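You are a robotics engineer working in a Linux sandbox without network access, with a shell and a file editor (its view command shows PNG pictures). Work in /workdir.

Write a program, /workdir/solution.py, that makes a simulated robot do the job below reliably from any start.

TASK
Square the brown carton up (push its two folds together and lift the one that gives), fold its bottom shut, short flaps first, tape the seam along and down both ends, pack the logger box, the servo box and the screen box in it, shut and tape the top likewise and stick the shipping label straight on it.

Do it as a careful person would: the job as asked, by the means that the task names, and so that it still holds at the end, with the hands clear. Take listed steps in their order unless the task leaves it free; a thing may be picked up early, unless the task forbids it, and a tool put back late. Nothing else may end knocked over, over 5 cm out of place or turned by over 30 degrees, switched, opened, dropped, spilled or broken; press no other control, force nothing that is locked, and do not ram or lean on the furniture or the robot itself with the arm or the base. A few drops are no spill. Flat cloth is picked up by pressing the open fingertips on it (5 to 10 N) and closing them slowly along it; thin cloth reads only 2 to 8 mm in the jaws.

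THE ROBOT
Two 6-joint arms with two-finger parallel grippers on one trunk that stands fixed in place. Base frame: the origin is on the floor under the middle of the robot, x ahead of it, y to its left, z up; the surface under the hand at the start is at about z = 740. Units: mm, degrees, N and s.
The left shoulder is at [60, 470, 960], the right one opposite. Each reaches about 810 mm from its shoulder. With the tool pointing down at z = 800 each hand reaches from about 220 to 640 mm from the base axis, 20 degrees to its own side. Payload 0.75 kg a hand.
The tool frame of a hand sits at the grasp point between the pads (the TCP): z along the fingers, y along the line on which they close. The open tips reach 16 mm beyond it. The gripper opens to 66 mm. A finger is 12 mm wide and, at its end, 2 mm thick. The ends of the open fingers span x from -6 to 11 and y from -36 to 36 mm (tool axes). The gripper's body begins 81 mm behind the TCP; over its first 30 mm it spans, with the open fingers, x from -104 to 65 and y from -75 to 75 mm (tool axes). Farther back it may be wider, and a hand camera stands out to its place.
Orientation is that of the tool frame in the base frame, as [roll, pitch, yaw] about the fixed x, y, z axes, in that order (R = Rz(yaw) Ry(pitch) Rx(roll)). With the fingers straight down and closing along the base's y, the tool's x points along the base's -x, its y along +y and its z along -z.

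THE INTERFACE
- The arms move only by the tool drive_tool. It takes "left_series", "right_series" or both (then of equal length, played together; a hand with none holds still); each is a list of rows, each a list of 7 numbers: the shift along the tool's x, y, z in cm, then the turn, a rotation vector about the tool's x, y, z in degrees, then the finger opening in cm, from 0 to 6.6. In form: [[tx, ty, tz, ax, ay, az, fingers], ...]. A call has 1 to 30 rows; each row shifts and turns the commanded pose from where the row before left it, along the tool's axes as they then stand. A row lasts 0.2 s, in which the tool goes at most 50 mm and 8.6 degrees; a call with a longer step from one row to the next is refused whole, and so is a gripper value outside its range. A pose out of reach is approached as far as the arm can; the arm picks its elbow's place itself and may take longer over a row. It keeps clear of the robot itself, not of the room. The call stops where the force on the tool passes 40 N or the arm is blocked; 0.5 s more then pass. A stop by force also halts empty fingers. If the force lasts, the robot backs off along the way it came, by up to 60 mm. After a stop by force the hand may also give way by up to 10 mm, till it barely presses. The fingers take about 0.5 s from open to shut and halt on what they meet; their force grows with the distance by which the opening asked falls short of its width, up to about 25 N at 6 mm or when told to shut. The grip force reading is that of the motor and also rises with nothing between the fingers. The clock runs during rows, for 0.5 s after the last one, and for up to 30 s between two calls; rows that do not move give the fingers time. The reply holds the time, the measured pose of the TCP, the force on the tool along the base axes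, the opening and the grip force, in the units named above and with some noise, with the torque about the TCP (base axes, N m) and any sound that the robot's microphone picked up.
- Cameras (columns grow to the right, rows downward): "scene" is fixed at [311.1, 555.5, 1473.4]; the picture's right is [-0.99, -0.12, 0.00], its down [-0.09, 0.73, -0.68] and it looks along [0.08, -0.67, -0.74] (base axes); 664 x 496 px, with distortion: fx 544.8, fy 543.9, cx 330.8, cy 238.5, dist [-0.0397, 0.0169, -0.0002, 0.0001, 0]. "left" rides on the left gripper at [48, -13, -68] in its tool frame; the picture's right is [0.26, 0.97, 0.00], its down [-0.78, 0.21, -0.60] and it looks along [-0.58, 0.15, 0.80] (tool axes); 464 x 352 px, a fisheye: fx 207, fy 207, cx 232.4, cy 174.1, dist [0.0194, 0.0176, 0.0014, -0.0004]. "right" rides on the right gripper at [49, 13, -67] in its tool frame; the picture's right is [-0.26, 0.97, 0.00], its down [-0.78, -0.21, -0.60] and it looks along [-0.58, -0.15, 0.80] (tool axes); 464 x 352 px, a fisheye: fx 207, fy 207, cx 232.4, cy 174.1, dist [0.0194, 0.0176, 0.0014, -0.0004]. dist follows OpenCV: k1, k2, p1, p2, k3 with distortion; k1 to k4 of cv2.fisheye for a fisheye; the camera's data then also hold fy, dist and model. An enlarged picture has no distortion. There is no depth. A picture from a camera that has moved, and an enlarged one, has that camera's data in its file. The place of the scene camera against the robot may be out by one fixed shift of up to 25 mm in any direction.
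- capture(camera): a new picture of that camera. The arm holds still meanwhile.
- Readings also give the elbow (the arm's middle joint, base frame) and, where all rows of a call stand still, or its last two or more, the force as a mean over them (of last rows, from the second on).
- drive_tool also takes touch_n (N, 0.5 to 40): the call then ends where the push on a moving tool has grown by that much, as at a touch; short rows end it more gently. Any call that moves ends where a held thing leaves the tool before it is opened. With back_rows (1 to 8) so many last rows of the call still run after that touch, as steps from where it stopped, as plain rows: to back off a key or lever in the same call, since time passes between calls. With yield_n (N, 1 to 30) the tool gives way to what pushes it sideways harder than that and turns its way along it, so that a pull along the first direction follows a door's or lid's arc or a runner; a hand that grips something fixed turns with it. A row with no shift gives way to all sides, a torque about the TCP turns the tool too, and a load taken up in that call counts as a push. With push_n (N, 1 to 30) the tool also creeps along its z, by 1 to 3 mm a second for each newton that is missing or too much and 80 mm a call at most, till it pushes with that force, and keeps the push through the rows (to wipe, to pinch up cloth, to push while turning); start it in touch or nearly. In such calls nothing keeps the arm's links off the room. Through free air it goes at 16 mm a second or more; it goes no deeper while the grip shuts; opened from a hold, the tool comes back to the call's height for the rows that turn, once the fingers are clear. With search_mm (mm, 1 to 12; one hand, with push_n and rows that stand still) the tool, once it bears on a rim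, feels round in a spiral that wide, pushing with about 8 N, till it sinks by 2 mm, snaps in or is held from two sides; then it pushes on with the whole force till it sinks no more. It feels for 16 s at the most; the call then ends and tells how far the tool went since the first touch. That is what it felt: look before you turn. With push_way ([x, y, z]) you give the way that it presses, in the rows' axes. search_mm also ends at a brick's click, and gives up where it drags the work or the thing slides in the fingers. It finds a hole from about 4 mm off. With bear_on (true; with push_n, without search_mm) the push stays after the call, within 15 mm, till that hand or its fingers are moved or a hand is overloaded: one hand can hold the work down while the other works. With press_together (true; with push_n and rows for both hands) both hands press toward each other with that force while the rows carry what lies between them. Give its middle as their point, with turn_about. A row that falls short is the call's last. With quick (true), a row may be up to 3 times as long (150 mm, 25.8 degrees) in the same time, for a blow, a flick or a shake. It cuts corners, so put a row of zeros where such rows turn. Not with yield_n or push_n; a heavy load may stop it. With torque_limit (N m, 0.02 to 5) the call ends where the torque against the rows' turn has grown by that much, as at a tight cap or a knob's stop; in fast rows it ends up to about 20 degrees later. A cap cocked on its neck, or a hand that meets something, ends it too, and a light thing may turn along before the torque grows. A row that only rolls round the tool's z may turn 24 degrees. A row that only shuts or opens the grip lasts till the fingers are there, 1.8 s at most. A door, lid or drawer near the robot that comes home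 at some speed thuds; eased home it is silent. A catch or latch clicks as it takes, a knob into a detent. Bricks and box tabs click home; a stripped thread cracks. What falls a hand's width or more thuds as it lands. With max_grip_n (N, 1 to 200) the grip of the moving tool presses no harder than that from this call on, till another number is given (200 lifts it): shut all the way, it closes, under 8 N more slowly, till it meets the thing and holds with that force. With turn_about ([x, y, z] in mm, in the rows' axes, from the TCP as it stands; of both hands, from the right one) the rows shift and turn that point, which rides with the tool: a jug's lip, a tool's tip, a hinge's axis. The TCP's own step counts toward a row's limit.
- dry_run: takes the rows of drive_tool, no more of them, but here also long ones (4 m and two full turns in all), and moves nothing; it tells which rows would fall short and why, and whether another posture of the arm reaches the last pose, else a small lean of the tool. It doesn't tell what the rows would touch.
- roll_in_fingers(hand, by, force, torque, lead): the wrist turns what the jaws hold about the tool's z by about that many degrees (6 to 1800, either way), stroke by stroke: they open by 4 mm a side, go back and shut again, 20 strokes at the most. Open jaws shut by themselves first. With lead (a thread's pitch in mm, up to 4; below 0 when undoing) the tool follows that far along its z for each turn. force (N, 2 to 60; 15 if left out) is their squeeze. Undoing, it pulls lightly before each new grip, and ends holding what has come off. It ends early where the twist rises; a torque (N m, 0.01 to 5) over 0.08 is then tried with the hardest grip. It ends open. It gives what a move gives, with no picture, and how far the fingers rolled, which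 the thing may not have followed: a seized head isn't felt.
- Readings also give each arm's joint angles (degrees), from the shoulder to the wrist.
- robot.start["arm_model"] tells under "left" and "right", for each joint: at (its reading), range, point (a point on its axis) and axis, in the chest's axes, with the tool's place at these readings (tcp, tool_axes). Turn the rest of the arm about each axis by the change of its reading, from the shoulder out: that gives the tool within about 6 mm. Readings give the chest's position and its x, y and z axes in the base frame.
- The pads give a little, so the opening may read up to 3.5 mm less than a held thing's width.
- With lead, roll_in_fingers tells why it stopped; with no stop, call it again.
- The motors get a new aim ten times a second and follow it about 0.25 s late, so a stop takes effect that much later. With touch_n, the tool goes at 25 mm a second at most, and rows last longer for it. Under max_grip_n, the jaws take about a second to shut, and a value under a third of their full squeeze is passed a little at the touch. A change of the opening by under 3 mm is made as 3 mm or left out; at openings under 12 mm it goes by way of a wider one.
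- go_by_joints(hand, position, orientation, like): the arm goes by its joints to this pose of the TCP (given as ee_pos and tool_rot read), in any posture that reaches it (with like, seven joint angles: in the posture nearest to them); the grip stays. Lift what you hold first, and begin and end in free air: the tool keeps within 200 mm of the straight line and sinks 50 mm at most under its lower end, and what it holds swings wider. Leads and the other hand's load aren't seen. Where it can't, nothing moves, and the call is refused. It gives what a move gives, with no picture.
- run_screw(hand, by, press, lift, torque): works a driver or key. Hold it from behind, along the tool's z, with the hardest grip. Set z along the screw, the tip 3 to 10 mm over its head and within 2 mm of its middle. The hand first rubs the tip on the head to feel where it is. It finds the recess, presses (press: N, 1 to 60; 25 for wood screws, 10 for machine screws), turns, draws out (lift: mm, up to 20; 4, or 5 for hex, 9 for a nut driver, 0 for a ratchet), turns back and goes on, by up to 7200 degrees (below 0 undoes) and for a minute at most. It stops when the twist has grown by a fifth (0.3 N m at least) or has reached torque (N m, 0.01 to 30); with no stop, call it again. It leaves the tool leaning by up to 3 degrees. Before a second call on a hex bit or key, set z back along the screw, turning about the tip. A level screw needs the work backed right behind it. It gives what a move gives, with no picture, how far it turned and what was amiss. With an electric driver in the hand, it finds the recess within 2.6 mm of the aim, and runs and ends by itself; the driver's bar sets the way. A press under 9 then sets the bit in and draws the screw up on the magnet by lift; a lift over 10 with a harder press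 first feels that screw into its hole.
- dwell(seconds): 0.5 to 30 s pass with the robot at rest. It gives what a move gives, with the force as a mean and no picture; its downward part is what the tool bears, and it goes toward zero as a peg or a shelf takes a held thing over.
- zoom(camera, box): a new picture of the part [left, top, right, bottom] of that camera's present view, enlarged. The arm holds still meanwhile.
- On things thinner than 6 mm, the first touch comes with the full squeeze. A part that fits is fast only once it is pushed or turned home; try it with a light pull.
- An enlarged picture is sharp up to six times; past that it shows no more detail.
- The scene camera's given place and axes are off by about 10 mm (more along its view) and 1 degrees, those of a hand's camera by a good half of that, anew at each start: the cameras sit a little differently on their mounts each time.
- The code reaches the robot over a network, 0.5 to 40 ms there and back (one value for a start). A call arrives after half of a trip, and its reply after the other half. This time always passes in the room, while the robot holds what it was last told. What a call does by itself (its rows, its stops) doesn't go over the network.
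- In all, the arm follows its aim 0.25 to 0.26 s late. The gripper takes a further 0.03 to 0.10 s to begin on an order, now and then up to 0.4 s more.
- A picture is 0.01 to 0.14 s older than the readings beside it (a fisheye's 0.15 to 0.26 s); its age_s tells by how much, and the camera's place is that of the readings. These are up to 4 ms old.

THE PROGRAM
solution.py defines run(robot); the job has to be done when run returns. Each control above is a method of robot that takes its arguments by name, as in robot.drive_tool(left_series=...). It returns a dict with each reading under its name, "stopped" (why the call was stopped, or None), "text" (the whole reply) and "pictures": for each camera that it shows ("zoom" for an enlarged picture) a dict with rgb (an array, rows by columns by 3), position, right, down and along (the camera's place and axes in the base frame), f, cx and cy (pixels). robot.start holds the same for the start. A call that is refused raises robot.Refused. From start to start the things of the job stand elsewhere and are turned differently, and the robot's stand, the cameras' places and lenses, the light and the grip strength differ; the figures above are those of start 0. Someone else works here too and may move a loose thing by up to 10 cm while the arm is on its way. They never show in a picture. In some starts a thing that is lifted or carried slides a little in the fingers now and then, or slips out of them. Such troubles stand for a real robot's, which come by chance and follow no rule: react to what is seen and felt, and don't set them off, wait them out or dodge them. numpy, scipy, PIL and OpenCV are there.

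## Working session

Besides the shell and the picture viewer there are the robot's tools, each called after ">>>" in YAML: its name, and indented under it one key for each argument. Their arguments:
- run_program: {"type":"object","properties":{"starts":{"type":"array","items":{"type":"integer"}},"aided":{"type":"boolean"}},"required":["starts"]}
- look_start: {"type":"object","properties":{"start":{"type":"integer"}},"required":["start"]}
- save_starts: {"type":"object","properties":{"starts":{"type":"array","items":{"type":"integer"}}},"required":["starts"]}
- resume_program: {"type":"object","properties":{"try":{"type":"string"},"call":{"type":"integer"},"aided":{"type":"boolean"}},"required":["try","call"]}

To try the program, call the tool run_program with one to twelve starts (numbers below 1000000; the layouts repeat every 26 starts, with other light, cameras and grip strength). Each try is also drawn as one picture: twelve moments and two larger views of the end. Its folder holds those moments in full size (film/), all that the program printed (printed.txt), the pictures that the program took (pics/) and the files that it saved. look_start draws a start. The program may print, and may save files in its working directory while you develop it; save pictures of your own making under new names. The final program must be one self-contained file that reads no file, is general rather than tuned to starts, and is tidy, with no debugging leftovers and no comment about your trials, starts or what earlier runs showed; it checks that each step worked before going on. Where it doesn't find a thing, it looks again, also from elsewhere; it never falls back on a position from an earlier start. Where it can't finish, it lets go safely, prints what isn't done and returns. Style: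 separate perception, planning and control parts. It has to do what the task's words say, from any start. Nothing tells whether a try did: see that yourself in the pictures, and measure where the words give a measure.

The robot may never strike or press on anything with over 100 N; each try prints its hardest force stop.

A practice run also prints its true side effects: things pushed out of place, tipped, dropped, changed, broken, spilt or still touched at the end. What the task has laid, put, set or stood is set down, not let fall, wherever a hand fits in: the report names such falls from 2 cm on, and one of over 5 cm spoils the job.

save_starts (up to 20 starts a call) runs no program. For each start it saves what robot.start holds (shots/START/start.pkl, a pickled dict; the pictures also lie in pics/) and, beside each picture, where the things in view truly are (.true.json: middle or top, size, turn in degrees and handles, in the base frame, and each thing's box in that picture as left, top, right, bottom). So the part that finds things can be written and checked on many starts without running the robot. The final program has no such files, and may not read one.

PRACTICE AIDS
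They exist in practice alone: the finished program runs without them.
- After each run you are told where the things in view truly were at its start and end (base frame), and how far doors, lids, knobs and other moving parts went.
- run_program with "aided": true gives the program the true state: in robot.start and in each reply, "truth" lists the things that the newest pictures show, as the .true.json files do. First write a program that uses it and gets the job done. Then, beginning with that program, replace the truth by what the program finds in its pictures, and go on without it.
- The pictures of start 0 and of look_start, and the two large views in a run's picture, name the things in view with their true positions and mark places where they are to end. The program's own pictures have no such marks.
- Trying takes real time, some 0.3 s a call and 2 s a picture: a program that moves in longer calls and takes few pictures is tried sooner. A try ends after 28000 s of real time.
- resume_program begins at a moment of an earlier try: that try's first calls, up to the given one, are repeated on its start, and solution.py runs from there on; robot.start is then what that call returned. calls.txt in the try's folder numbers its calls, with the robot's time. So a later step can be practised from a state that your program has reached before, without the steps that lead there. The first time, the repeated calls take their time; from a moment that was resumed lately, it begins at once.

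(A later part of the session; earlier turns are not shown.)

```bash
cd /workdir && sed -n 331,650p dev/job2.py; cat dev/har.py; cat solution.py
```

```text
        out = {s: unit(wall) * SIGN[s] * np.sign(end.R[1] @ wall) for s in SIDES}
        grips = {s: finger(point + out[s] * (norm(wall) + 1), axes(-out[s] * cosd(8) - up * sind(8), x=-up)) for s in SIDES}
        hands = lambda carton, gap=0: {s: carton @ (grips[s] + out[s] * gap) for s in SIDES}
        way = [start + Z * 30] + [start.toward(end, k / 8) + Z * (30 + 25 * sind(180 * k / 8)) for k in range(1, 9)]
        press = lambda poses: {s: ([-p.R @ out[s] * 10 for p in poses], TIP) for s in SIDES}
        for s in SIDES:
            self.enter(s, [hands(start, 45)[s] + Z * 60] + [hands(p)[s] for p in (start, *way, end)], grip)
        self.move(hands(start, 14))
        self.trim(*SIDES)
        self.move(hands(start), speed=30)
        self.move(hands(start), push=press([start]), wait=2)
        self.show('clamped') #dbg
        self.move({s: [hands(p)[s] for p in way] for s in SIDES}, push=press(way), speed=100)
        self.show('up') #dbg
        self.move(hands(end), speed=40)
        self.ease(*SIDES)
        self.move(hands(end))
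        self.move(hands(end, 25), speed=80)
        self.move({s: self[s].goal + Z * 90 for s in SIDES})

    def stand_up(self):
        carton = self.scene['carton']
        start = stand(carton.state, TABLE + BOARD) @ Pose(vec(cosd(carton.state[3]), 0, sind(carton.state[3])) * 75)
        end = Pose(desk(TABLE + 120.5).p, UPRIGHT)
        self.quarter_turn(start, end, 113.5 * X, vec(0, 0, 25), 66, 45)
        self.scene.set_carton(UPRIGHT, end.p[2], 0, (*end.p[:2], 0, 90, 0, 0, 0, 0))
        self.locate_carton()

    def opening(self):
        """Frame in the middle of the upper creases: x toward the far long wall, y along the seam."""
        carton = self.scene['carton']
        return stand(carton.state, carton.level + 45.5)

    def approach(self, paths, grip):
        """Bring the hands to the start of their paths, given in the opening's frame, and see that the carton is still there."""
        for _ in range(3):
            for s, path in paths.items():
                self.enter(s, [self.opening() @ p for p in path], grip[s])
            if self.still_there('carton', *paths, doubt=.1):
                return self.opening()
            self.locate_carton()
        raise Failed('the carton does not stay in its place')

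    def fold_flaps(self):
        """Fold the short flaps, and the near long flap over them so that it keeps them down."""
        carton = self.scene['carton']
        top = self.approach({s: [pinch(s, 160, 56, 110, 32, 38, 66)] + [pinch(s, *p) for p in PINCH] for s in SIDES}, dict.fromkeys(SIDES, 66))
        self.move({s: [top @ pinch(s, 160, 56, 70, 32, 38, 66), top @ pinch(s, *PINCH[0])] for s in SIDES})
        self.trim(*SIDES)
        for step in PINCH[1:]:
            if not self.follow({s: [top @ pinch(s, *step)] for s in SIDES}, speed=60, grip=dict.fromkeys(SIDES, step[5])):
                raise Failed('the short flaps jam')
            if step[0] in (85, 63, 60, 56, 52): self.show(step[0]); self.flaps() #dbg
        press = lambda angle, lift=0: top @ iron(flap_point(-1, angle, a=25) + Z * lift, 20, 23)
        self.leave_pinch('left', top)
        carton.state[4:] = 40, 85, 0, 85
        self.enter('left', [press(39, 80) + top.R[:, 1] * 130, press(39, 30), press(39), press(90)], 66)
        self.move({'left': [press(39, 30), press(39, 10)]})
        self.trim('left')
        self.move({'left': press(41)}, push={'left': (-7 * Z, SOLE)}, speed=30, relax=False)
        self.show('held'); self.flaps() #dbg
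        self.leave_pinch('right', top)
        self.follow({'left': [press(angle) for angle in range(50, 91, 10)]}, speed=60)
        self.show('ironed'); self.flaps() #dbg
        self.call('dwell', seconds=15)
        self.ease('left')
        self.move({'left': [press(70), press(55), press(45, 10), press(45, 60)]}, speed=50)
        self.move({'left': press(45, 100) + top.R[:, 1] * 130})
        carton.state[4:] = 48, 80, 0, 80
        self.locate_carton()

    def leave_pinch(self, side, top):
        arm, out = self[side], SIGN[side] * top.R[:, 1]
        arm.ease()
        pose = arm.pose + arm.pose.R[:, 1] * np.sign(arm.pose.R[2, 1]) * 22 + top.R @ vec(3, 0, 3)
        self.move({side: pose}, grip={side: 56}, speed=50, wait=1)
        pose += top.R @ vec(15, 0, 6)
        self.move({side: pose}, speed=60)
        self.trim(side, tol=2, tries=1)
        self.move({side: [pose + out * 50 + Z * 3, pose + out * 120 + Z * 15, pose + out * 140 + Z * 100]}, speed=100)

    def carry(self, end, loaded=False):
        """Move the open carton by its far flap till its opening is at end."""
        arm, carton = self['right'], self.scene['carton']
        for _ in range(4):
            miss = self.opening().minus(end)
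            if norm(miss[:3]) < 10 and abs(miss[5]) < 4:
                return
            lift = 4 if loaded else 10
            path, grasp = plan_carry(self.opening(), end, lift)
            self.park('left')
            top = self.approach({'right': [self.opening().inv() @ p for p in path]}, {'right': 36})
            path, grasp = plan_carry(top, end, lift)
            self.move({'right': path[1] + Z * 45})
            self.trim('right')
            self.move({'right': path[1]}, speed=80)
            self.trim('right')
            self.fingers(5, right=1)
            self.log('pinched', arm.gap, arm.squeeze) #dbg
            arm.load = (.09, grasp.local(-45 * Z))
            self.move({'right': path[2:-1]}, speed=80)
            self.trim('right', free=[Z])
            arm.load = (0, Z)
            self.move({'right': path[-1]}, speed=40)
            self.fingers(right=30)
            self.move({'right': path[-1] + Z * 80}, speed=100)
            carton.state[:3] = *end.p[:2], atand(end.R[1, 0], end.R[0, 0])
            self.locate_carton()
        raise Failed('the carton does not come to its place')

    def shut_long_flaps(self):
        """Fold both long flaps down and leave the left hand on them."""
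        upright = axes(-Z, x=-Y)
        pin = lambda angle, off=0: finger(flap_point(-1, angle, 55, -40, off), across(40), -2)
        hook = lambda angle, off=0: finger(flap_point(1, angle, 59, 70, off), upright, 18 * upright[0, 1])
        hold = lambda x, lift=0: iron(vec(x, -40, 2 + lift))
        top = self.approach({'left': [pin(45, 20) + Z * 100, pin(45), pin(90), hold(38)], 'right': [hook(0, 10) + Z * 100, hook(0), hook(45), hook(90)]},
                            {'left': 0, 'right': 36})
        near, far = self.scene['carton'].state[[4, 6]]
        self.move({'left': top @ pin(min(near, 45), 14), 'right': top @ hook(0, 10) + Z * 30})
        self.trim(*SIDES)
        self.follow({'left': [top @ pin(angle) for angle in range(45, 91, 15)]}, speed=40)
        self.move({'left': None}, push={'left': (-8 * Z, TIP)}, wait=1, relax=False)
        self.show('pinned'); self.flaps() #dbg
        self.move({'right': top @ hook(0, 10)}, speed=60)
        self.follow({'right': [top @ hook(angle) for angle in range(0, 91, 10)]}, speed=50)
        self.move({'right': None}, push={'right': (-8 * Z, TIP)}, wait=1, relax=False)
        self.show('both'); self.flaps() #dbg
        self.ease('left')
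        self.move({'left': top @ pin(90, 30)}, speed=60)
        self.move({'left': [top @ hold(-30, 25), top @ hold(38, 20)]}, grip={'left': 66}, speed=100)
        self.trim('left')
        self.move({'left': top @ hold(38)}, push={'left': (-10 * Z, SOLE)}, speed=30, relax=False)
        self.ease('right')
        self.move({'right': [self['right'].goal + Z * 40, self['right'].goal + Z * 130 + top.R[:, 0] * 90]}, speed=80)
        self.scene['carton'].state[4:] = 90
        self.show('left only'); self.flaps() #dbg
        self.scene.track('carton', self.look_from('right', top.p, 20, 300, 55), doubt=.3)
        self.compare('carton') #dbg

    def take_gun(self):
        arm, gun = self['right'], self.scene['tape gun']
        for _ in range(3):
            self.enter('right', [stand(gun.state, TABLE + 29) @ GUN_GRASP + Z * z for z in (110, 0)], 44)
            if self.still_there('tape gun', 'right', doubt=.3):
                break
            self.locate('tape gun', ['right'])
        self.gun_grasp = grasp = stand(gun.state, TABLE + 29) @ GUN_GRASP
        self.move({'right': grasp + Z * 45})
        self.trim('right')
        self.move({'right': grasp}, speed=50)
        self.trim('right')
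        self.fingers(4, right=0)
        self.log('gap', arm.gap); self.look('right') #dbg
        arm.load = (.33, GUN_HELD.at(25, -5, 0))
        self.move({'right': grasp + Z * 150}, speed=50)
        self.peek() #dbg

    def roll(self, top, *steps, speed=60):
        """Lead the gun's roller through (along, height, pitch, give, facing, force); the hand keeps its place but for a push down."""
        arm = self['right']
        pushes = [-top.R @ vec(0, cosd(facing), sind(facing)) * force for *_, facing, force in steps]
        if not self.move({'right': [top @ rolling(*step[:4]) for step in steps]}, push={'right': (pushes, GUN_HELD.at(ROLLER))}, speed=speed, relax=False):
            raise Failed('the tape gun is stopped')
        error = arm.error
        error[:3] += np.cross(np.radians(error[3:]), arm.pose.R @ GUN_HELD.at(ROLLER))
        self.log('roll', np.array(steps[-1], float), 'e', error[:3] @ top.R, error[3:] @ top.R, 'F', arm.force @ top.R, 'gap', arm.gap) #dbg
        error = arm.error
        error[2] *= steps[-1][4] != 90
        arm.fix -= .6 * error

    def tape(self):
        """Roll tape up the far end, along the seam and down the near end, while the left hand keeps the carton down."""
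        left, right, top = self['left'], self['right'], self.opening()
        hold = lambda x, a, lift=0: top @ iron(vec(x, a, 2 + lift))
        over = lambda a, z, pitch, x=0: top @ (rolling(a, z, pitch) + X * x)
        self.move({'right': [right.goal + Z * 110, over(60, 140, 20, 110), over(140, 70, 40, 50), over(145, 20, 72), over(136, -48, 79)]}, speed=120)
        self.trim('right')
        self.peek() #dbg
        self.roll(top, (125, -50, 78, 0, 0, 0))
        self.roll(top, (125, -50, 78, 3, 0, 6), (125, -26, 75, 7, 0, 6), (125, -2, 71, 11, 0, 6), (123, 7, 70, 11, 25, 8), (118, 11.5, 71, 10, 50, 10),
                  (110, 13.3, 74, 8, 75, 10), (95, 13.3, 78, 4, 90, 10), speed=60)
        self.peek() #dbg
        self.roll(top, (45, 13.3, 78, 4, 90, 10))
        left.ease()
        self.move({'left': left.pose + Z * 25}, speed=50)
        self.move({'left': [hold(-70, -40, 30), hold(-70, 70, 30)]}, speed=120)
        self.roll(top, (-70, 13.3, 78, 4, 90, 10))
        self.move({'left': hold(25, 70, 20)}, speed=120)
        self.trim('left')
        self.move({'left': hold(25, 70)}, push={'left': (-12 * Z, SOLE)}, speed=30, relax=False)
        self.peek() #dbg
        self.roll(top, (-110, 13.3, 78, 0, 90, 10), (-132, 8, 76, 0, 90, 8), speed=50)
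        right.ease()
        self.roll(top, (-140, 2, 60, 0, 180, 0), (-133, 2, 37, 0, 180, 0))
        self.trim('right')
        self.roll(top, (-125, 2, 37, 0, 180, 0))
        self.peek() #dbg
        self.roll(top, (-125, 0, 39, -3, 180, 7), (-125, -24, 44, -9, 180, 7), speed=70)
        self.peek() #dbg
        self.roll(top, (-125, -46, 46, -13, 180, 7), speed=70)
        self.peek() #dbg
        for pitch in (51, 55, 59):
            if 'snap' in self.reply['text']:
                break
            self.roll(top, (-125, -46, pitch, -12, 180, 5))
        self.peek() #dbg
        right.ease()
        self.move({'right': [over(-145, -44, 50), over(-150, 50, 52)]}, speed=100)
        left.ease()
        self.move({'left': left.pose + Z * 70}, speed=100)
        self.park('left')

    def tape_seen(self):
        """Lengths of tape on the near end, the seam and the far end."""
        top = self.opening()
        way = atand(top.R[1, 1], top.R[0, 1])
        views = self.look_from('right', top.at(0, -80, -20), way + 15, 330, 42) + self.look_from('left', top.at(0, 80, -20), way - 150, 330, 42)
        self.scene.track('carton', views, doubt=.3)
        seen = taped(views, self.opening())
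        self.log('tape', ''.join('.#'[int(k)] for k in seen[::5])) #dbg
        return seen[:57].sum(), seen[57:-57].sum(), seen[-57:].sum()

    def return_gun(self):
        arm, grasp = self['right'], self.gun_grasp
        hang = lambda angle: grasp + 190 * (Z * sind(angle) - grasp.R[:, 0] * (1 - cosd(angle)))
        self.move({'right': [hang(HANG) + Z * 120, hang(HANG) + Z * 20]}, speed=130)
        self.trim('right')
        self.peek() #dbg
        self.move({'right': [hang(HANG * k / 4) for k in range(4, -1, -1)]}, speed=50)
        arm.load = (0, Z)
        self.move({'right': None})
        self.fingers(right=44)
        self.move({'right': grasp + Z * 130}, speed=100)
        if not self.scene.track('tape gun', [self.look('right')], (14, 10, 6, 4, 3, 2)):
            self.locate('tape gun')
        self.compare('tape gun') #dbg

    def turn_over(self):
        carton = self.scene['carton']
        self.locate_carton()
        upended = stand((345, 0, -85), TABLE + 113.5) @ Pose(R=turn(-90 * X))
        self.quarter_turn(self.opening() - Z * 45.5, upended, 78.5 * X, vec(0, -20, 22), 46, 15)
        self.scene.set_carton(turn(-90 * X) @ UPRIGHT, upended.p[2], 0, (345, 0, -85, 90, 90, 90, 90, 90))
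        self.locate_carton()
        start = stand(self.scene['carton'].state, upended.p[2]) @ Pose(R=turn(-90 * X))
        end = stand((345, 0, -85), TABLE + 47.3) @ Pose(R=turn(180 * X))
        self.quarter_turn(start, end, 78.5 * X, vec(0, 0, -25), 40, 45)
        self.scene.set_carton(UPRIGHT, end.p[2], 90, (345, 0, -85, 90, 0, 0, 0, 0))
        self.locate_carton()

    def pack(self, name):
        for _ in range(4):
            way = plan_packing(name, self.box(name), self.opening(), self.scene.blocks(name, 'carton'))
            if way is None:
                self.stage(lambda n: n == name and not plan_packing(n, self.box(n), self.opening(), self.scene.blocks(n, 'carton')), WORK)
            elif self.carry_box(name, way):
                self.scene.known.discard(name)
                self.look(way.side); self.compare(name); self.flaps() #dbg
                return
            else:
                self.locate(name)
        raise Failed(f'the {name} does not go into the carton')

    def take_label(self):
        label = self.scene['label']
        grasp = lambda back=0, z=0: stand(label.state, TABLE + 75) @ finger(vec(-40 - back, 0, z), axes(X * cosd(10) - Z * sind(10), x=Y))
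        self.park('left')
        self.locate('label', ['right'])
        self.compare('label') #dbg
        self.enter('right', [grasp(45, 20), grasp(), grasp(0, 100)], 24)
        self.look('right') #dbg
        self.move({'right': grasp(30)})
        self.trim('right')
        self.move({'right': grasp()}, speed=40)
        self.trim('right')
        self.fingers(5, right=0)
        self.move({'right': [grasp(0, 12), grasp(20, 60), grasp(40, 110)]}, speed=60)
        self.look('right'); self.in_hand('label', 'right') #dbg

    def stick_label(self, x=31):
        top = self.opening()
        lay = lambda a, z, pitch: top @ finger(vec(x, a, z + 1.75), axes(Y * cosd(pitch) - Z * sind(pitch), x=-X))
        press = lambda a, z=0, across_seam=0: top @ finger(vec(x + across_seam, a, z + 2.5), turn(-25 * Z) @ across(40), -2)
        path = [lay(-32, 90, 10), lay(-32, 50, 10), lay(-34, 38, 12), lay(-38, 22, 20), lay(-41, 10, 25)]
        self.held['right'] = [(0, 0, 60, 45)]
        self.enter('right', path)
        self.held['right'] = ()
        self.look('right'); self.in_hand('label', 'right') #dbg
        for pose in path[1:]:
            self.move({'right': pose}, speed=40)
            self.trim('right', tries=1)
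        self.enter('left', [press(50, 80), press(38), press(-38)], 0)
        self.look('left'); self.look('right') #dbg

        def dab(a, across_seam=0):
            self.move({'left': press(a, 12, across_seam)}, speed=80)
            self.trim('left', tries=1)
            self.move({'left': press(a, 0, across_seam)}, push={'left': (-9 * Z, TIP)}, speed=30, wait=3, relax=False)

        def lift():
            self.ease('left')
            self.move({'left': self['left'].goal + Z * 15}, speed=60)
        dab(38)
        lift()
        dab(5)
        self.move({'right': lay(-41, 12, 25)}, grip={'right': 10}, wait=3)
        self.move({'right': lay(-75, 12, 25)}, speed=30)
        self.move({'right': lay(-110, 70, 25)}, speed=80)
        self.park('right')
        lift()
        for a, across_seam in ((-38, 0), (-45, -26), (-45, 26), (0, 26), (45, 26), (45, -26), (0, -26)):
            dab(a, across_seam)
            lift()
        self.move({'left': press(0, 110)})
        self.look('left'); self.label_truth(top) #dbg
        self.park('left')
"""development harness: logs, truth, resume"""
import pickle, glob, os, time, traceback, sys
from job2 import *
np.set_printoptions(precision=1, suppress=True, linewidth=220)
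def f0(a): return '['+' '.join(f'{x:.0f}' for x in a)+']'
def f1(a): return '['+' '.join(f'{x:.1f}' for x in a)+']'
TN={'label':'shipping label','tape gun':'red tape gun'}
WALLS=('front','right','back','left')
class Dev(Job):
    def __init__(s,robot):
        s.n=0; s.truth={}; s.fresh=set(); s.at=0; s.f=open('log.txt','a',buffering=1); s.t0=time.time()
        if robot.start.get('clock',1)>1:
            s.robot,s.reply=robot,robot.start; best=1e9
            st=os.getcwd().split('_start')[-1].split('_')[0]
            for f in sorted(glob.glob(f'/workdir/runs/*_start{st}/key_*.pkl'),key=os.path.getmtime)[-150:]:
                k=pickle.load(open(f,'rb')); d=abs(k[0]-s.reply['clock'])*.02+np.abs(k[1]-s.key()).sum()*.1
                if d<=best: best,g=d,f
            s.__dict__.update(pickle.load(open(g.replace('key_','state_'),'rb')))
            for a in s.arms.values(): a.read(robot.start)
            s.log('resumed',g,round(best,2))
        else: super().__init__(robot)
        s.upd(robot.start)
    def key(s): return np.r_[s.reply['left_ee_pos'],s.reply['right_ee_pos']]
    def save(s,tag):
        s.log('SAVED',tag,'call',s.n)
        pickle.dump((s.reply['clock'],s.key()),open(f'key_{tag}.pkl','wb'))
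        pickle.dump({k:v for k,v in s.__dict__.items() if k not in('robot','reply','f','t0')},open(f'state_{tag}.pkl','wb'))
    def log(s,*a): print(f"[{s.n} {s.reply['clock']:.0f}s]",*[f1(x) if isinstance(x,np.ndarray) and x.ndim==1 else f'{x:.2f}' if isinstance(x,float) else x for x in a],file=s.f)
    def upd(s,r):
        if r.get('truth'): s.fresh={t['name'] for t in r['truth']}
        for t in r.get('truth',[]) or []: s.truth[t['name']]=t
    def call(s,name,**k):
        s.n+=1; r=super().call(name,**k); s.upd(r)
        if r.get('stopped'): s.log('STOP',r['stopped'][:110])
        for l in r['text'].split('\n'):
            if any(w in l for w in('sound','heard','microph','short','out of reach')): s.log('>>',l[:160])
        return r
    def look(s,side):
        v=super().look(side); v.n=s.n
        with open('views.pkl','ab') as f: pickle.dump(dict(n=s.n,side=side,raw=cv2.imencode('.png',v.raw)[1],q=v.q,gap=v.gap,other=v.other,truth={n:s.truth[n] for n in s.fresh},
              things={n:(t.shape,t.state.copy(),t.spread.copy(),t.level,t.turns) for n,t in s.scene.things.items()}),f)
        return v
    def keep(s,tag,x): pickle.dump(s.eyes,open('eyes.pkl','wb')); s.log(*[f'{h} {f1(s[h].errors)} {f1(s.eyes[h].shift)}' for h in SIDES])
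    def show(s,tag='',*hs): s.log(tag,*[f'| {h[0].upper()} {f0(s[h].pose.p)} e{f0(s[h].error)} F{f0(s[h].force)} g{s[h].gap:.0f}' for h in hs or SIDES])
    def now(s,n): return s.truth.get('brown carton '+n,{}).get('now',np.nan)
    def true_carton(s):
        T={n:s.truth[n] for n in s.fresh}
        nm=[('brown carton' if (w,p)==('front','wall') else f'brown carton {w} {p}') for w in WALLS for p in('wall','bottom flap','top flap')]
        th=[T[n]['now'] if 'back' not in n else 180-T[n]['now'] for n in nm[3::3] if n in T]
        if not th or sum(n in T for n in nm)<4: return None,'?'
        fl=[T.get(n,{}).get('now',0) for n in nm[1::3]+nm[2::3]]
        S=carton_slabs(th[0],fl); A=np.array([x[0].p for x,n in zip(S,nm) if n in T]); B=np.array([T[n]['centre'] for n in nm if n in T])
        R=Rotation.align_vectors(B-B.mean(0),A-A.mean(0))[0].as_matrix(); P=Pose(B.mean(0)-R@A.mean(0),R)
        g=lambda L:' '.join(f"{T[n]['now']:.0f}" if n in T else '-' for n in L)
        fw=P.at(-75*cosd(th[0]),0,-75*sind(th[0]))
        return P,f"c{f1(P.p)} fw{f0(fw)} u{atand(R[1,0],R[0,0]):.1f}/{R[2,0]:.2f} vz{R[2,1]:.2f} th{th[0]:.1f} bot {g(nm[1::3])} top {g(nm[2::3])}"
    def flaps(s):
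        if s.truth:
            if not any('carton' in n for n in s.fresh): s.call('capture',camera='scene')
            s.log('   true',s.true_carton()[1])
    def compare(s,name):
        t=s.scene[name]; k=s.truth.get(TN.get(name,name)); tr=''
        if name=='carton': tr=s.true_carton()[1] if s.truth else ''
        elif k:
            yaw=k['yaw']+(90 if name=='label' or (name in BOXES and k['size'][1]>k['size'][0]) else 0)
            tr=f"err {f1(np.r_[t.state[:2]-k['centre'][:2],wrap(t.state[2]-yaw,360 if name=='tape gun' else 180)])} z{k['centre'][2]:.0f} t{k.get('tilt')}"+('' if TN.get(name,name) in s.fresh else ' (old)')
        s.log('  see',name,t.state,f'share {t.share:.2f}',tr)
    def in_hand(s,name,side):
        k=s.truth.get(TN.get(name,name))
        if k: s.log('  in hand',name,s[side].pose.local(vec(*k['centre'])),'tilt',k.get('tilt'),'gap',s[side].gap,'' if TN.get(name,name) in s.fresh else '(old)')
    def peek(s):
        s.look('right')
        if not s.truth: return
        s.call('capture',camera='scene')
        t=s.truth['red tape gun']; P=s['right'].pose; p=P.local(vec(*t['centre'])); d=P.local(vec(*t['handles'][0]))-p
        pv=atand(-d[2],d[0]); ip=atand(-d[1],np.hypot(d[0],d[2]))-10.5
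        J=Pose(p,turn(Y*(pv-37.5))@GUN_HELD.R@turn(Z*ip)); G=s.opening().inv()@P@J
        s.log(f"   gun p{f0(p)} pv{pv:.0f} ip{ip:.1f} roller{f0(G.at(ROLLER))} ph{atand(-G.R[2,0],G.R[1,0]):.0f} gap{s['right'].gap:.0f}",s.true_carton()[1])
    def label_truth(s,top):
        if s.truth:
            s.call('capture',camera='scene'); t=s.truth['shipping label']; P=s.true_carton()[0]
            s.log('label',P.local(vec(*t['centre'])),'yaw',wrap(t['yaw']-atand(P.R[1,0],P.R[0,0]),90),t['tilt'],t['foot_top_z'])
    def go(s,last=99):
        steps=s.steps(); ok='ok'
        try:
            while s.at<min(last,len(steps)):
                s.log('=====',steps[s.at][0]); steps[s.at][1](); s.at+=1; s.save(s.at)
        except Failed as e: ok=f'FAILED {steps[s.at][0]}: {e}'; s.log(ok)
        except Exception: ok='CRASH '+traceback.format_exc()[-300:]; s.log(traceback.format_exc())
        print(ok,f"| {s.n} calls {s.reply['clock']:.0f}s sim {time.time()-s.t0:.0f}s real")
import sys; sys.path.insert(0,'/workdir/dev')
from har import *
def run(robot):
    d=Dev(robot); right=d['right']; top=d.opening(); log=d.log
    over = lambda a, z, pitch, x=0: top @ (rolling(a, z, pitch) + X * x)
    def go(*steps,speed=60):
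        d.log=lambda *a:None; d.roll(top,*steps,speed=speed); d.log=log
        return [l for l in d.reply['text'].split('\n') if 'heard' in l],right.gap
    def grip(n): d.move({'right':None},max_grip_n=n,wait=5); return right.squeeze,right.gap
    d.move({'right': [right.goal + Z * 110, over(60, 140, 20, 110), over(140, 70, 40, 50), over(145, 20, 72), over(136, -48, 79)]}, speed=120)
    for n,speed in ((200,60),(19,60),(16,60),(19,110),(16,110),(200,30)):
        g=grip(n); d.trim('right'); go((125,-50,78,0,0,0))
        r=go((125, -50, 78, 3, 0, 6), (125, -26, 75, 7, 0, 6), (125, -4, 71, 11, 0, 6),speed=speed)
        right.ease(); grip(200)
        r2=go((140,0,72,3,0,0),(150,40,60,0,0,0),(150,110,35,0,0,0),speed=120); go((150,20,70,0,0,0),(136,-48,79,0,0,0),speed=120)
        log('FAR',n,speed,g,r,r2); d.peek()
    d.move({'right': [over(150, 30, 70),over(100,120,50,60)]}, speed=120)
    for n,speed in ((200,110),(19,110),(16,110),(200,60),(19,60)):
        go((-100,90,50,0,0,0),(-145,40,45,0,0,0),(-133,2,37,0,0,0),speed=120)
        g=grip(n); d.trim('right'); go((-125,2,37,0,180,0))
        r=go((-125, 0, 39, -3, 180, 7), (-125, -40, 44, -12, 180, 7),speed=speed)
        right.ease(); grip(200)
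        r2=go((-140,-20,44,-7,0,0),(-145,40,45,-5,0,0),(-145,130,60,0,0,0),speed=120); d.call('dwell',seconds=3)
        log('NEAR',n,speed,g,r,r2); d.peek()
        go((-145,60,70,0,0,0),(-145,60,100,0,0,0),speed=120); d.call('dwell',seconds=5); d.peek()
```

```bash
cd /workdir; ls tmp; ls runs | tail -8
```

```text
L
all0.png
all1.png
b1.py
b2.py
b3.py
ba.py
ba0.pkl
ba15.pkl
ba2.pkl
ba2.py
ba3.pkl
ba3.py
ba4.py
c1.py
cal0.pkl
cal15.pkl
cal2.pkl
cl.py
col.py
crop.py
d1.py
d2.py
fake.py
fi.py
g.py
g1.py
h.py
keep.py
lay.png
lay.py
m.png
m2.png
n.py
p1.txt
p2.txt
pl.py
plan1.py
plan2.py
plan3.py
raw.py
s10.py
s11.py
s12.py
s13.py
s14.py
s15.py
s16.py
s6.py
s7.py
s8.py
s8f.py
s9.py
scan.py
scan2.py
scan3.py
scan4.py
scan5.py
se.py
se2.py
sv.pkl
sv.py
tp.py
v.py
096_start0
096_start13
096_start8
097_start8
098_start8
099_start8
100_start8
101_start8
```

```bash
cd /workdir && cat runs/100_start8/log.txt | cut -c1-230; cat runs/098_start8/log.txt | cut -c1-230 | tail -22
```

```text
[467 629s] resumed /workdir/runs/096_start8/key_8.pkl 0.07
[467 629s] ===== taping the bottom
[475 642s]    gun p[-35 17 31] pv40 ip-0.5 roller[-10 133 -45] ph80 gap22 c[331.4 -157.2 861.1] fw[284 -99 861] u-142.4/0.00 vz-1.00 th91.2 bot 89 - 90 90 top 4 - - 0
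[476 643s] roll [125.0 -50.0 78.0 0.0 0.0 0.0] e [-1.9 3.1 -0.8] [0.5 -0.1 0.4] F [3.8 22.1 -2.5] gap 21.80
[477 646s] >> heard: rip, rip
[477 646s] roll [95.0 13.3 78.0 4.0 90.0 10.0] e [1.7 -0.6 -4.0] [0.3 -0.4 1.0] F [-0.9 5.9 -3.7] gap 24.60
[480 647s]    gun p[-34 26 30] pv41 ip9.9 roller[-10 114 12] ph72 gap25 c[331.2 -157.2 860.9] fw[284 -99 861] u-142.5/-0.00 vz-1.00 th91.2 bot 89 - 90 90 top 4 - - 0
[481 649s] >> heard: rip
[481 649s] roll [45.0 13.3 78.0 4.0 90.0 10.0] e [2.7 2.0 -0.6] [0.4 -0.4 -0.1] F [2.8 14.8 5.8] gap 21.90
[484 656s] >> heard: rip, rip
[484 656s] roll [-70.0 13.3 78.0 4.0 90.0 10.0] e [2.5 -0.3 0.0] [-0.1 -0.3 0.0] F [1.8 10.1 3.7] gap 21.90
[492 664s]    gun p[-37 18 32] pv40 ip1.1 roller[-4 -82 14] ph81 gap22 c[332.6 -158.9 861.2] fw[286 -100 861] u-142.5/0.00 vz-1.00 th91.2 bot 90 90 90 90 top 3 - - 0
[493 666s] >> heard: rip
[493 666s] roll [-132.0 8.0 76.0 0.0 90.0 8.0] e [-1.2 -8.0 -4.8] [-1.9 0.2 -0.5] F [1.4 9.8 -0.9] gap 21.80
[494 669s] roll [-133.0 2.0 37.0 0.0 180.0 0.0] e [-2.7 -5.4 -5.0] [-1.3 0.8 -0.4] F [1.5 4.9 -1.2] gap 21.80
[497 672s] roll [-125.0 2.0 37.0 0.0 180.0 0.0] e [1.5 2.0 1.7] [0.3 -0.3 0.2] F [-2.1 -5.7 -7.4] gap 21.80
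[500 673s]    gun p[-39 16 32] pv39 ip-1.1 roller[-2 -126 1] ph38 gap22 c[332.6 -158.9 861.2] fw[286 -100 861] u-142.5/0.00 vz-1.00 th91.2 bot 90 90 90 90 top 3 - - 0
[501 674s] >> heard: rip
[501 674s] roll [-125.0 -24.0 44.0 -9.0 180.0 7.0] e [2.5 0.6 0.6] [-0.0 0.1 -0.3] F [1.9 -5.7 0.6] gap 24.30
[504 675s]    gun p[-42 7 32] pv37 ip-9.9 roller[4 -126 -26] ph45 gap24 c[332.7 -158.9 861.1] fw[286 -100 861] u-142.6/0.00 vz-1.00 th91.2 bot 90 90 90 90 top 3 - - 0
[505 676s] >> heard: snap
[505 676s] roll [-125.0 -46.0 46.0 -13.0 180.0 7.0] e [-2.1 -2.5 -1.2] [-0.7 0.4 0.0] F [0.4 -8.1 3.2] gap 25.30
[508 678s]    gun p[-44 4 29] pv34 ip-12.9 roller[10 -128 -48] ph47 gap25 c[332.7 -158.8 861.1] fw[286 -100 861] u-142.5/0.00 vz-1.00 th91.2 bot 90 90 90 90 top 3 - - 0
[509 678s] roll [-125.0 -46.0 51.0 -12.0 180.0 5.0] e [-3.4 -0.1 0.3] [0.2 0.2 0.3] F [-2.3 -11.0 -6.1] gap 25.50
[510 680s] roll [-125.0 -46.0 55.0 -12.0 180.0 5.0] e [-2.3 -0.9 -0.4] [-0.2 0.1 0.1] F [-2.7 -11.1 -6.7] gap 25.70
[511 680s] roll [-125.0 -46.0 59.0 -12.0 180.0 5.0] e [-0.9 -0.0 0.1] [0.1 -0.0 -0.2] F [-0.7 -11.4 -5.9] gap 26.10
[514 682s]    gun p[-44 2 28] pv33 ip-15.2 roller[15 -137 -49] ph62 gap26 c[332.8 -158.8 861.2] fw[286 -100 861] u-142.5/0.00 vz-1.00 th91.2 bot 90 90 90 90 top 3 - - 0
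[518 689s] SAVED 9 call 518
[518 689s] ===== putting the tape gun back
[523 697s]    gun p[-41 15 31] pv40 ip-5.9 roller[534 74 -127] ph50 gap23 c[331.4 -157.0 861.2] fw[284 -99 861] u-142.4/-0.00 vz-1.00 th91.2 bot - 90 90 90 top - - - 0
[529 708s]   see tape gun [575.5 -479.2 0.8] share 0.72 err [2.5 -0.2 0.8] z769 t0
[529 708s] SAVED 10 call 529
[536 716s] tape ........####.###########################################.############
[536 716s] (np.int64(21), np.int64(221), np.int64(57))
[484 656s] >> heard: rip, rip
[484 656s] roll [-70.0 13.3 78.0 4.0 90.0 10.0] e [2.1 -0.1 -0.1] [-0.2 -0.2 -0.1] F [2.0 10.8 2.6] gap 21.80
[490 661s]    gun p[-37 17 32] pv39 ip0.1 roller[-2 -85 14] ph82 gap22 c[333.4 -160.0 861.2] fw[286 -101 861] u-142.5/0.00 vz-1.00 th91.2 bot 90 90 90 90 top 2 - - 0
[491 664s] >> heard: rip
[491 664s] roll [-132.0 8.0 76.0 0.0 90.0 8.0] e [-1.5 -6.6 -3.8] [-1.4 0.2 -0.3] F [1.8 8.0 -0.4] gap 21.80
[492 666s] roll [-134.0 0.0 38.0 0.0 180.0 0.0] e [-2.1 -4.5 -4.7] [-1.3 0.6 -0.4] F [2.2 4.1 -0.1] gap 21.80
[496 669s]    gun p[-38 16 32] pv39 ip-0.3 roller[-4 -134 1] ph38 gap22 c[333.4 -159.9 861.1] fw[286 -101 861] u-142.5/0.00 vz-1.00 th91.2 bot 90 90 90 90 top 2 - - 0
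[497 670s] roll [-125.0 0.0 38.0 0.0 180.0 0.0] e [2.6 1.9 2.2] [0.7 -0.5 0.1] F [-2.2 -6.2 -7.2] gap 21.80
[498 672s] >> heard: snap
[498 672s] roll [-125.0 -50.0 46.0 -11.0 180.0 6.0] e [-2.6 0.0 -1.9] [-0.4 1.0 -0.0] F [5.3 -3.5 1.1] gap 25.00
[501 672s]    gun p[-43 5 31] pv36 ip-12.1 roller[3 -129 -55] ph48 gap25 c[333.4 -159.9 861.1] fw[286 -101 861] u-142.5/0.00 vz-1.00 th91.2 bot 90 90 90 90 top 2 - - 0
[502 674s] roll [-125.0 -50.0 51.0 -11.0 180.0 5.0] e [-1.9 -1.5 -0.7] [0.0 0.2 0.2] F [-3.1 -11.1 -5.5] gap 25.10
[503 674s] roll [-125.0 -50.0 55.0 -11.0 180.0 5.0] e [-1.5 -0.8 0.1] [-0.2 -0.0 0.2] F [-3.0 -11.9 -7.2] gap 25.50
[504 676s] roll [-125.0 -50.0 59.0 -11.0 180.0 5.0] e [-3.0 0.3 3.6] [0.3 0.3 0.3] F [-1.4 -14.0 -1.9] gap 26.10
[507 676s]    gun p[-44 2 29] pv34 ip-14.9 roller[10 -138 -52] ph63 gap26 c[333.4 -159.8 861.1] fw[286 -101 861] u-142.4/0.00 vz-1.00 th91.2 bot 90 90 90 90 top 2 - - 0
[511 684s] SAVED 9 call 511
[511 684s] ===== putting the tape gun back
[517 693s]    gun p[-41 15 32] pv40 ip-6.6 roller[537 74 -126] ph50 gap23 c[332.8 -158.9 861.3] fw[286 -100 861] u-142.5/0.00 vz-1.00 th91.2 bot 90 90 90 90 top - - - 0
[523 704s]   see tape gun [578.0 -480.0 0.5] share 0.69 err [2.0 0.0 0.5] z769 t0
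[523 704s] SAVED 10 call 523
[530 712s] tape .............###########################################.########....
[530 712s] (np.int64(0), np.int64(219), np.int64(41))
```

```bash
cd /workdir && cat tmp/b3.py; cat tmp/L; cat runs/101_start8/log.txt | cut -c1-200 | head -40
```

```text
exec(open('tmp/b2.py').read().split('for z in (906')[0])
for z in (906,833):
  print(z,'gunroom body plate left hook carry wR wL')
  best=[]
  for yaw in range(-44,-66,-3):
    for x in range(315,390,10):
      for y in range(-180,-60,10):
        e=ev(x,y,yaw,z,43)
        if e is not None: best.append((min(e[0],(e[1]-194)*.7,e[2]*1.5,e[3],e[4],e[5],(606-e[6])),x,y,yaw,e))
  for b in sorted(best,key=lambda b:-b[0])[:8]: print(round(b[0]),*b[1:])
#!/bin/bash
# last run's log, short
d=$(ls -d /workdir/runs/* | sort | tail -1); cut -c1-${1:-135} $d/log.txt | sed 's/ c\[.*//'
[467 629s] resumed /workdir/runs/096_start8/key_8.pkl 0.07
[478 653s] FAR 200 60 (23.1, 21.8) (['heard: rip'], 24.4) (['heard: snap'], 22.1)
[481 654s]    gun p[-37 18 33] pv42 ip1.8 roller[-11 142 -49] ph77 gap22 c[331.5 -157.4 861.1] fw[284 -99 861] u-142.3/-0.00 vz-1.00 th91.2 bot 89 - 90 90 top 4 - - 0
[487 666s] FAR 19 60 (23.4, 22.0) (['heard: rip'], 24.4) (['heard: snap'], 22.4)
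[490 667s]    gun p[-39 18 35] pv43 ip2.1 roller[-16 142 -53] ph77 gap22 c[331.3 -157.4 861.1] fw[284 -99 861] u-142.4/-0.00 vz-1.00 th91.2 bot 89 - 90 90 top 4 - - 0
[499 683s] FAR 16 60 (13.8, 22.4) (['heard: rip'], 25.2) (['heard: snap'], 22.5)
[502 684s]    gun p[-44 19 35] pv43 ip2.6 roller[-11 146 -58] ph76 gap22 c[331.4 -157.6 861.3] fw[284 -99 861] u-142.2/0.00 vz-1.00 th91.2 bot 89 - 90 90 top 4 - - 0
[510 699s] FAR 19 110 (22.2, 22.4) (['heard: rip'], 24.0) (['heard: snap'], 22.1)
[513 700s]    gun p[-49 19 34] pv41 ip2.4 roller[-3 144 -61] ph77 gap22 c[331.4 -157.6 861.3] fw[284 -99 861] u-142.2/0.00 vz-1.00 th91.2 bot 89 - 90 90 top 4 - - 0
[519 712s] FAR 16 110 (14.3, 22.1) (['heard: rip'], 24.1) (['heard: snap'], 21.9)
[522 713s]    gun p[-53 20 34] pv41 ip3.0 roller[-1 148 -62] ph76 gap22 c[331.3 -157.6 861.3] fw[284 -99 861] u-142.3/-0.00 vz-1.00 th91.3 bot 89 - 90 90 top 4 - - 0
[528 726s] FAR 200 30 (23.1, 21.8) (['heard: rip'], 22.8) (['heard: snap'], 21.9)
[531 727s]    gun p[-52 22 35] pv43 ip4.6 roller[-6 156 -62] ph74 gap22 c[331.3 -157.6 861.3] fw[284 -99 861] u-142.3/-0.00 vz-1.00 th91.3 bot 89 - 90 90 top 4 - - 0
[539 747s] NEAR 200 110 (21.9, 20.1) ([], 25.4) ([], 19.5)
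[542 748s]    gun p[-73 13 33] pv34 ip-4.1 roller[26 -150 100] ph65 gap19 c[331.1 -157.3 861.0] fw[284 -99 861] u-142.4/-0.00 vz-1.00 th91.1 bot 89 - 90 90 top 4 - - 0
[547 757s]    gun p[-76 4 22] pv28 ip-8.5 roller[37 -192 68] ph109 gap21 c[332.5 -158.5 861.2] fw[285 -100 861] u-142.2/0.00 vz-1.00 th91.3 bot 90 - 90 90 top 2 - - 0
[556 777s] NEAR 19 110 (21.8, 19.2) ([], 25.4) ([], 18.9)
[559 778s]    gun p[-77 13 31] pv34 ip-3.9 roller[33 -151 98] ph65 gap19 c[332.2 -157.4 861.1] fw[285 -99 861] u-142.3/-0.00 vz-1.00 th91.4 bot 90 - 90 90 top 3 - - 0
[564 787s]    gun p[-79 5 23] pv29 ip-7.8 roller[35 -188 65] ph108 gap21 c[334.4 -157.6 861.3] fw[286 -100 861] u-142.2/0.00 vz-1.00 th92.5 bot 90 - 90 90 top 2 - - 0
[573 806s] NEAR 16 110 (14.6, 19.1) ([], 26.5) ([], 18.6)
[576 807s]    gun p[-79 12 33] pv35 ip-4.1 roller[29 -150 95] ph66 gap19 c[333.8 -157.4 861.2] fw[285 -100 861] u-142.1/0.00 vz-1.00 th92.4 bot 90 - 90 90 top 2 - - 0
[581 816s]    gun p[-80 2 26] pv32 ip-9.7 roller[25 -195 66] ph110 gap21 c[334.6 -156.7 861.2] fw[286 -100 861] u-142.2/0.00 vz-1.00 th92.5 bot 90 - 90 90 top 2 - - 0
[590 835s] NEAR 200 60 (19.3, 18.6) ([], 26.2) ([], 18.0)
[593 836s]    gun p[-86 10 25] pv30 ip-3.1 roller[52 -149 94] ph64 gap18 c[335.2 -156.4 861.1] fw[286 -100 861] u-141.8/-0.00 vz-1.00 th92.4 bot 90 - 90 90 top 2 - - 0
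[598 845s]    gun p[-82 -0 32] pv37 ip-9.0 roller[16 -201 56] ph111 gap21 c[336.0 -156.2 861.2] fw[287 -99 861] u-141.7/0.00 vz-1.00 th92.4 bot 90 - 90 90 top 2 - - 0
[607 864s] NEAR 19 60 (23.7, 18.1) ([], 27.2) ([], 17.4)
[610 865s]    gun p[-86 9 31] pv35 ip-4.2 roller[34 -150 89] ph65 gap17 c[343.9 -152.4 861.2] fw[294 -96 861] u-140.9/-0.00 vz-1.00 th92.4 bot 90 - 90 90 top 1 - - 0
[615 874s]    gun p[-86 5 30] pv35 ip-6.1 roller[30 -192 47] ph109 gap18 c[343.9 -152.4 861.2] fw[294 -96 861] u-140.9/0.00 vz-1.00 th92.4 bot 90 - 90 90 top 1 - - 0
```

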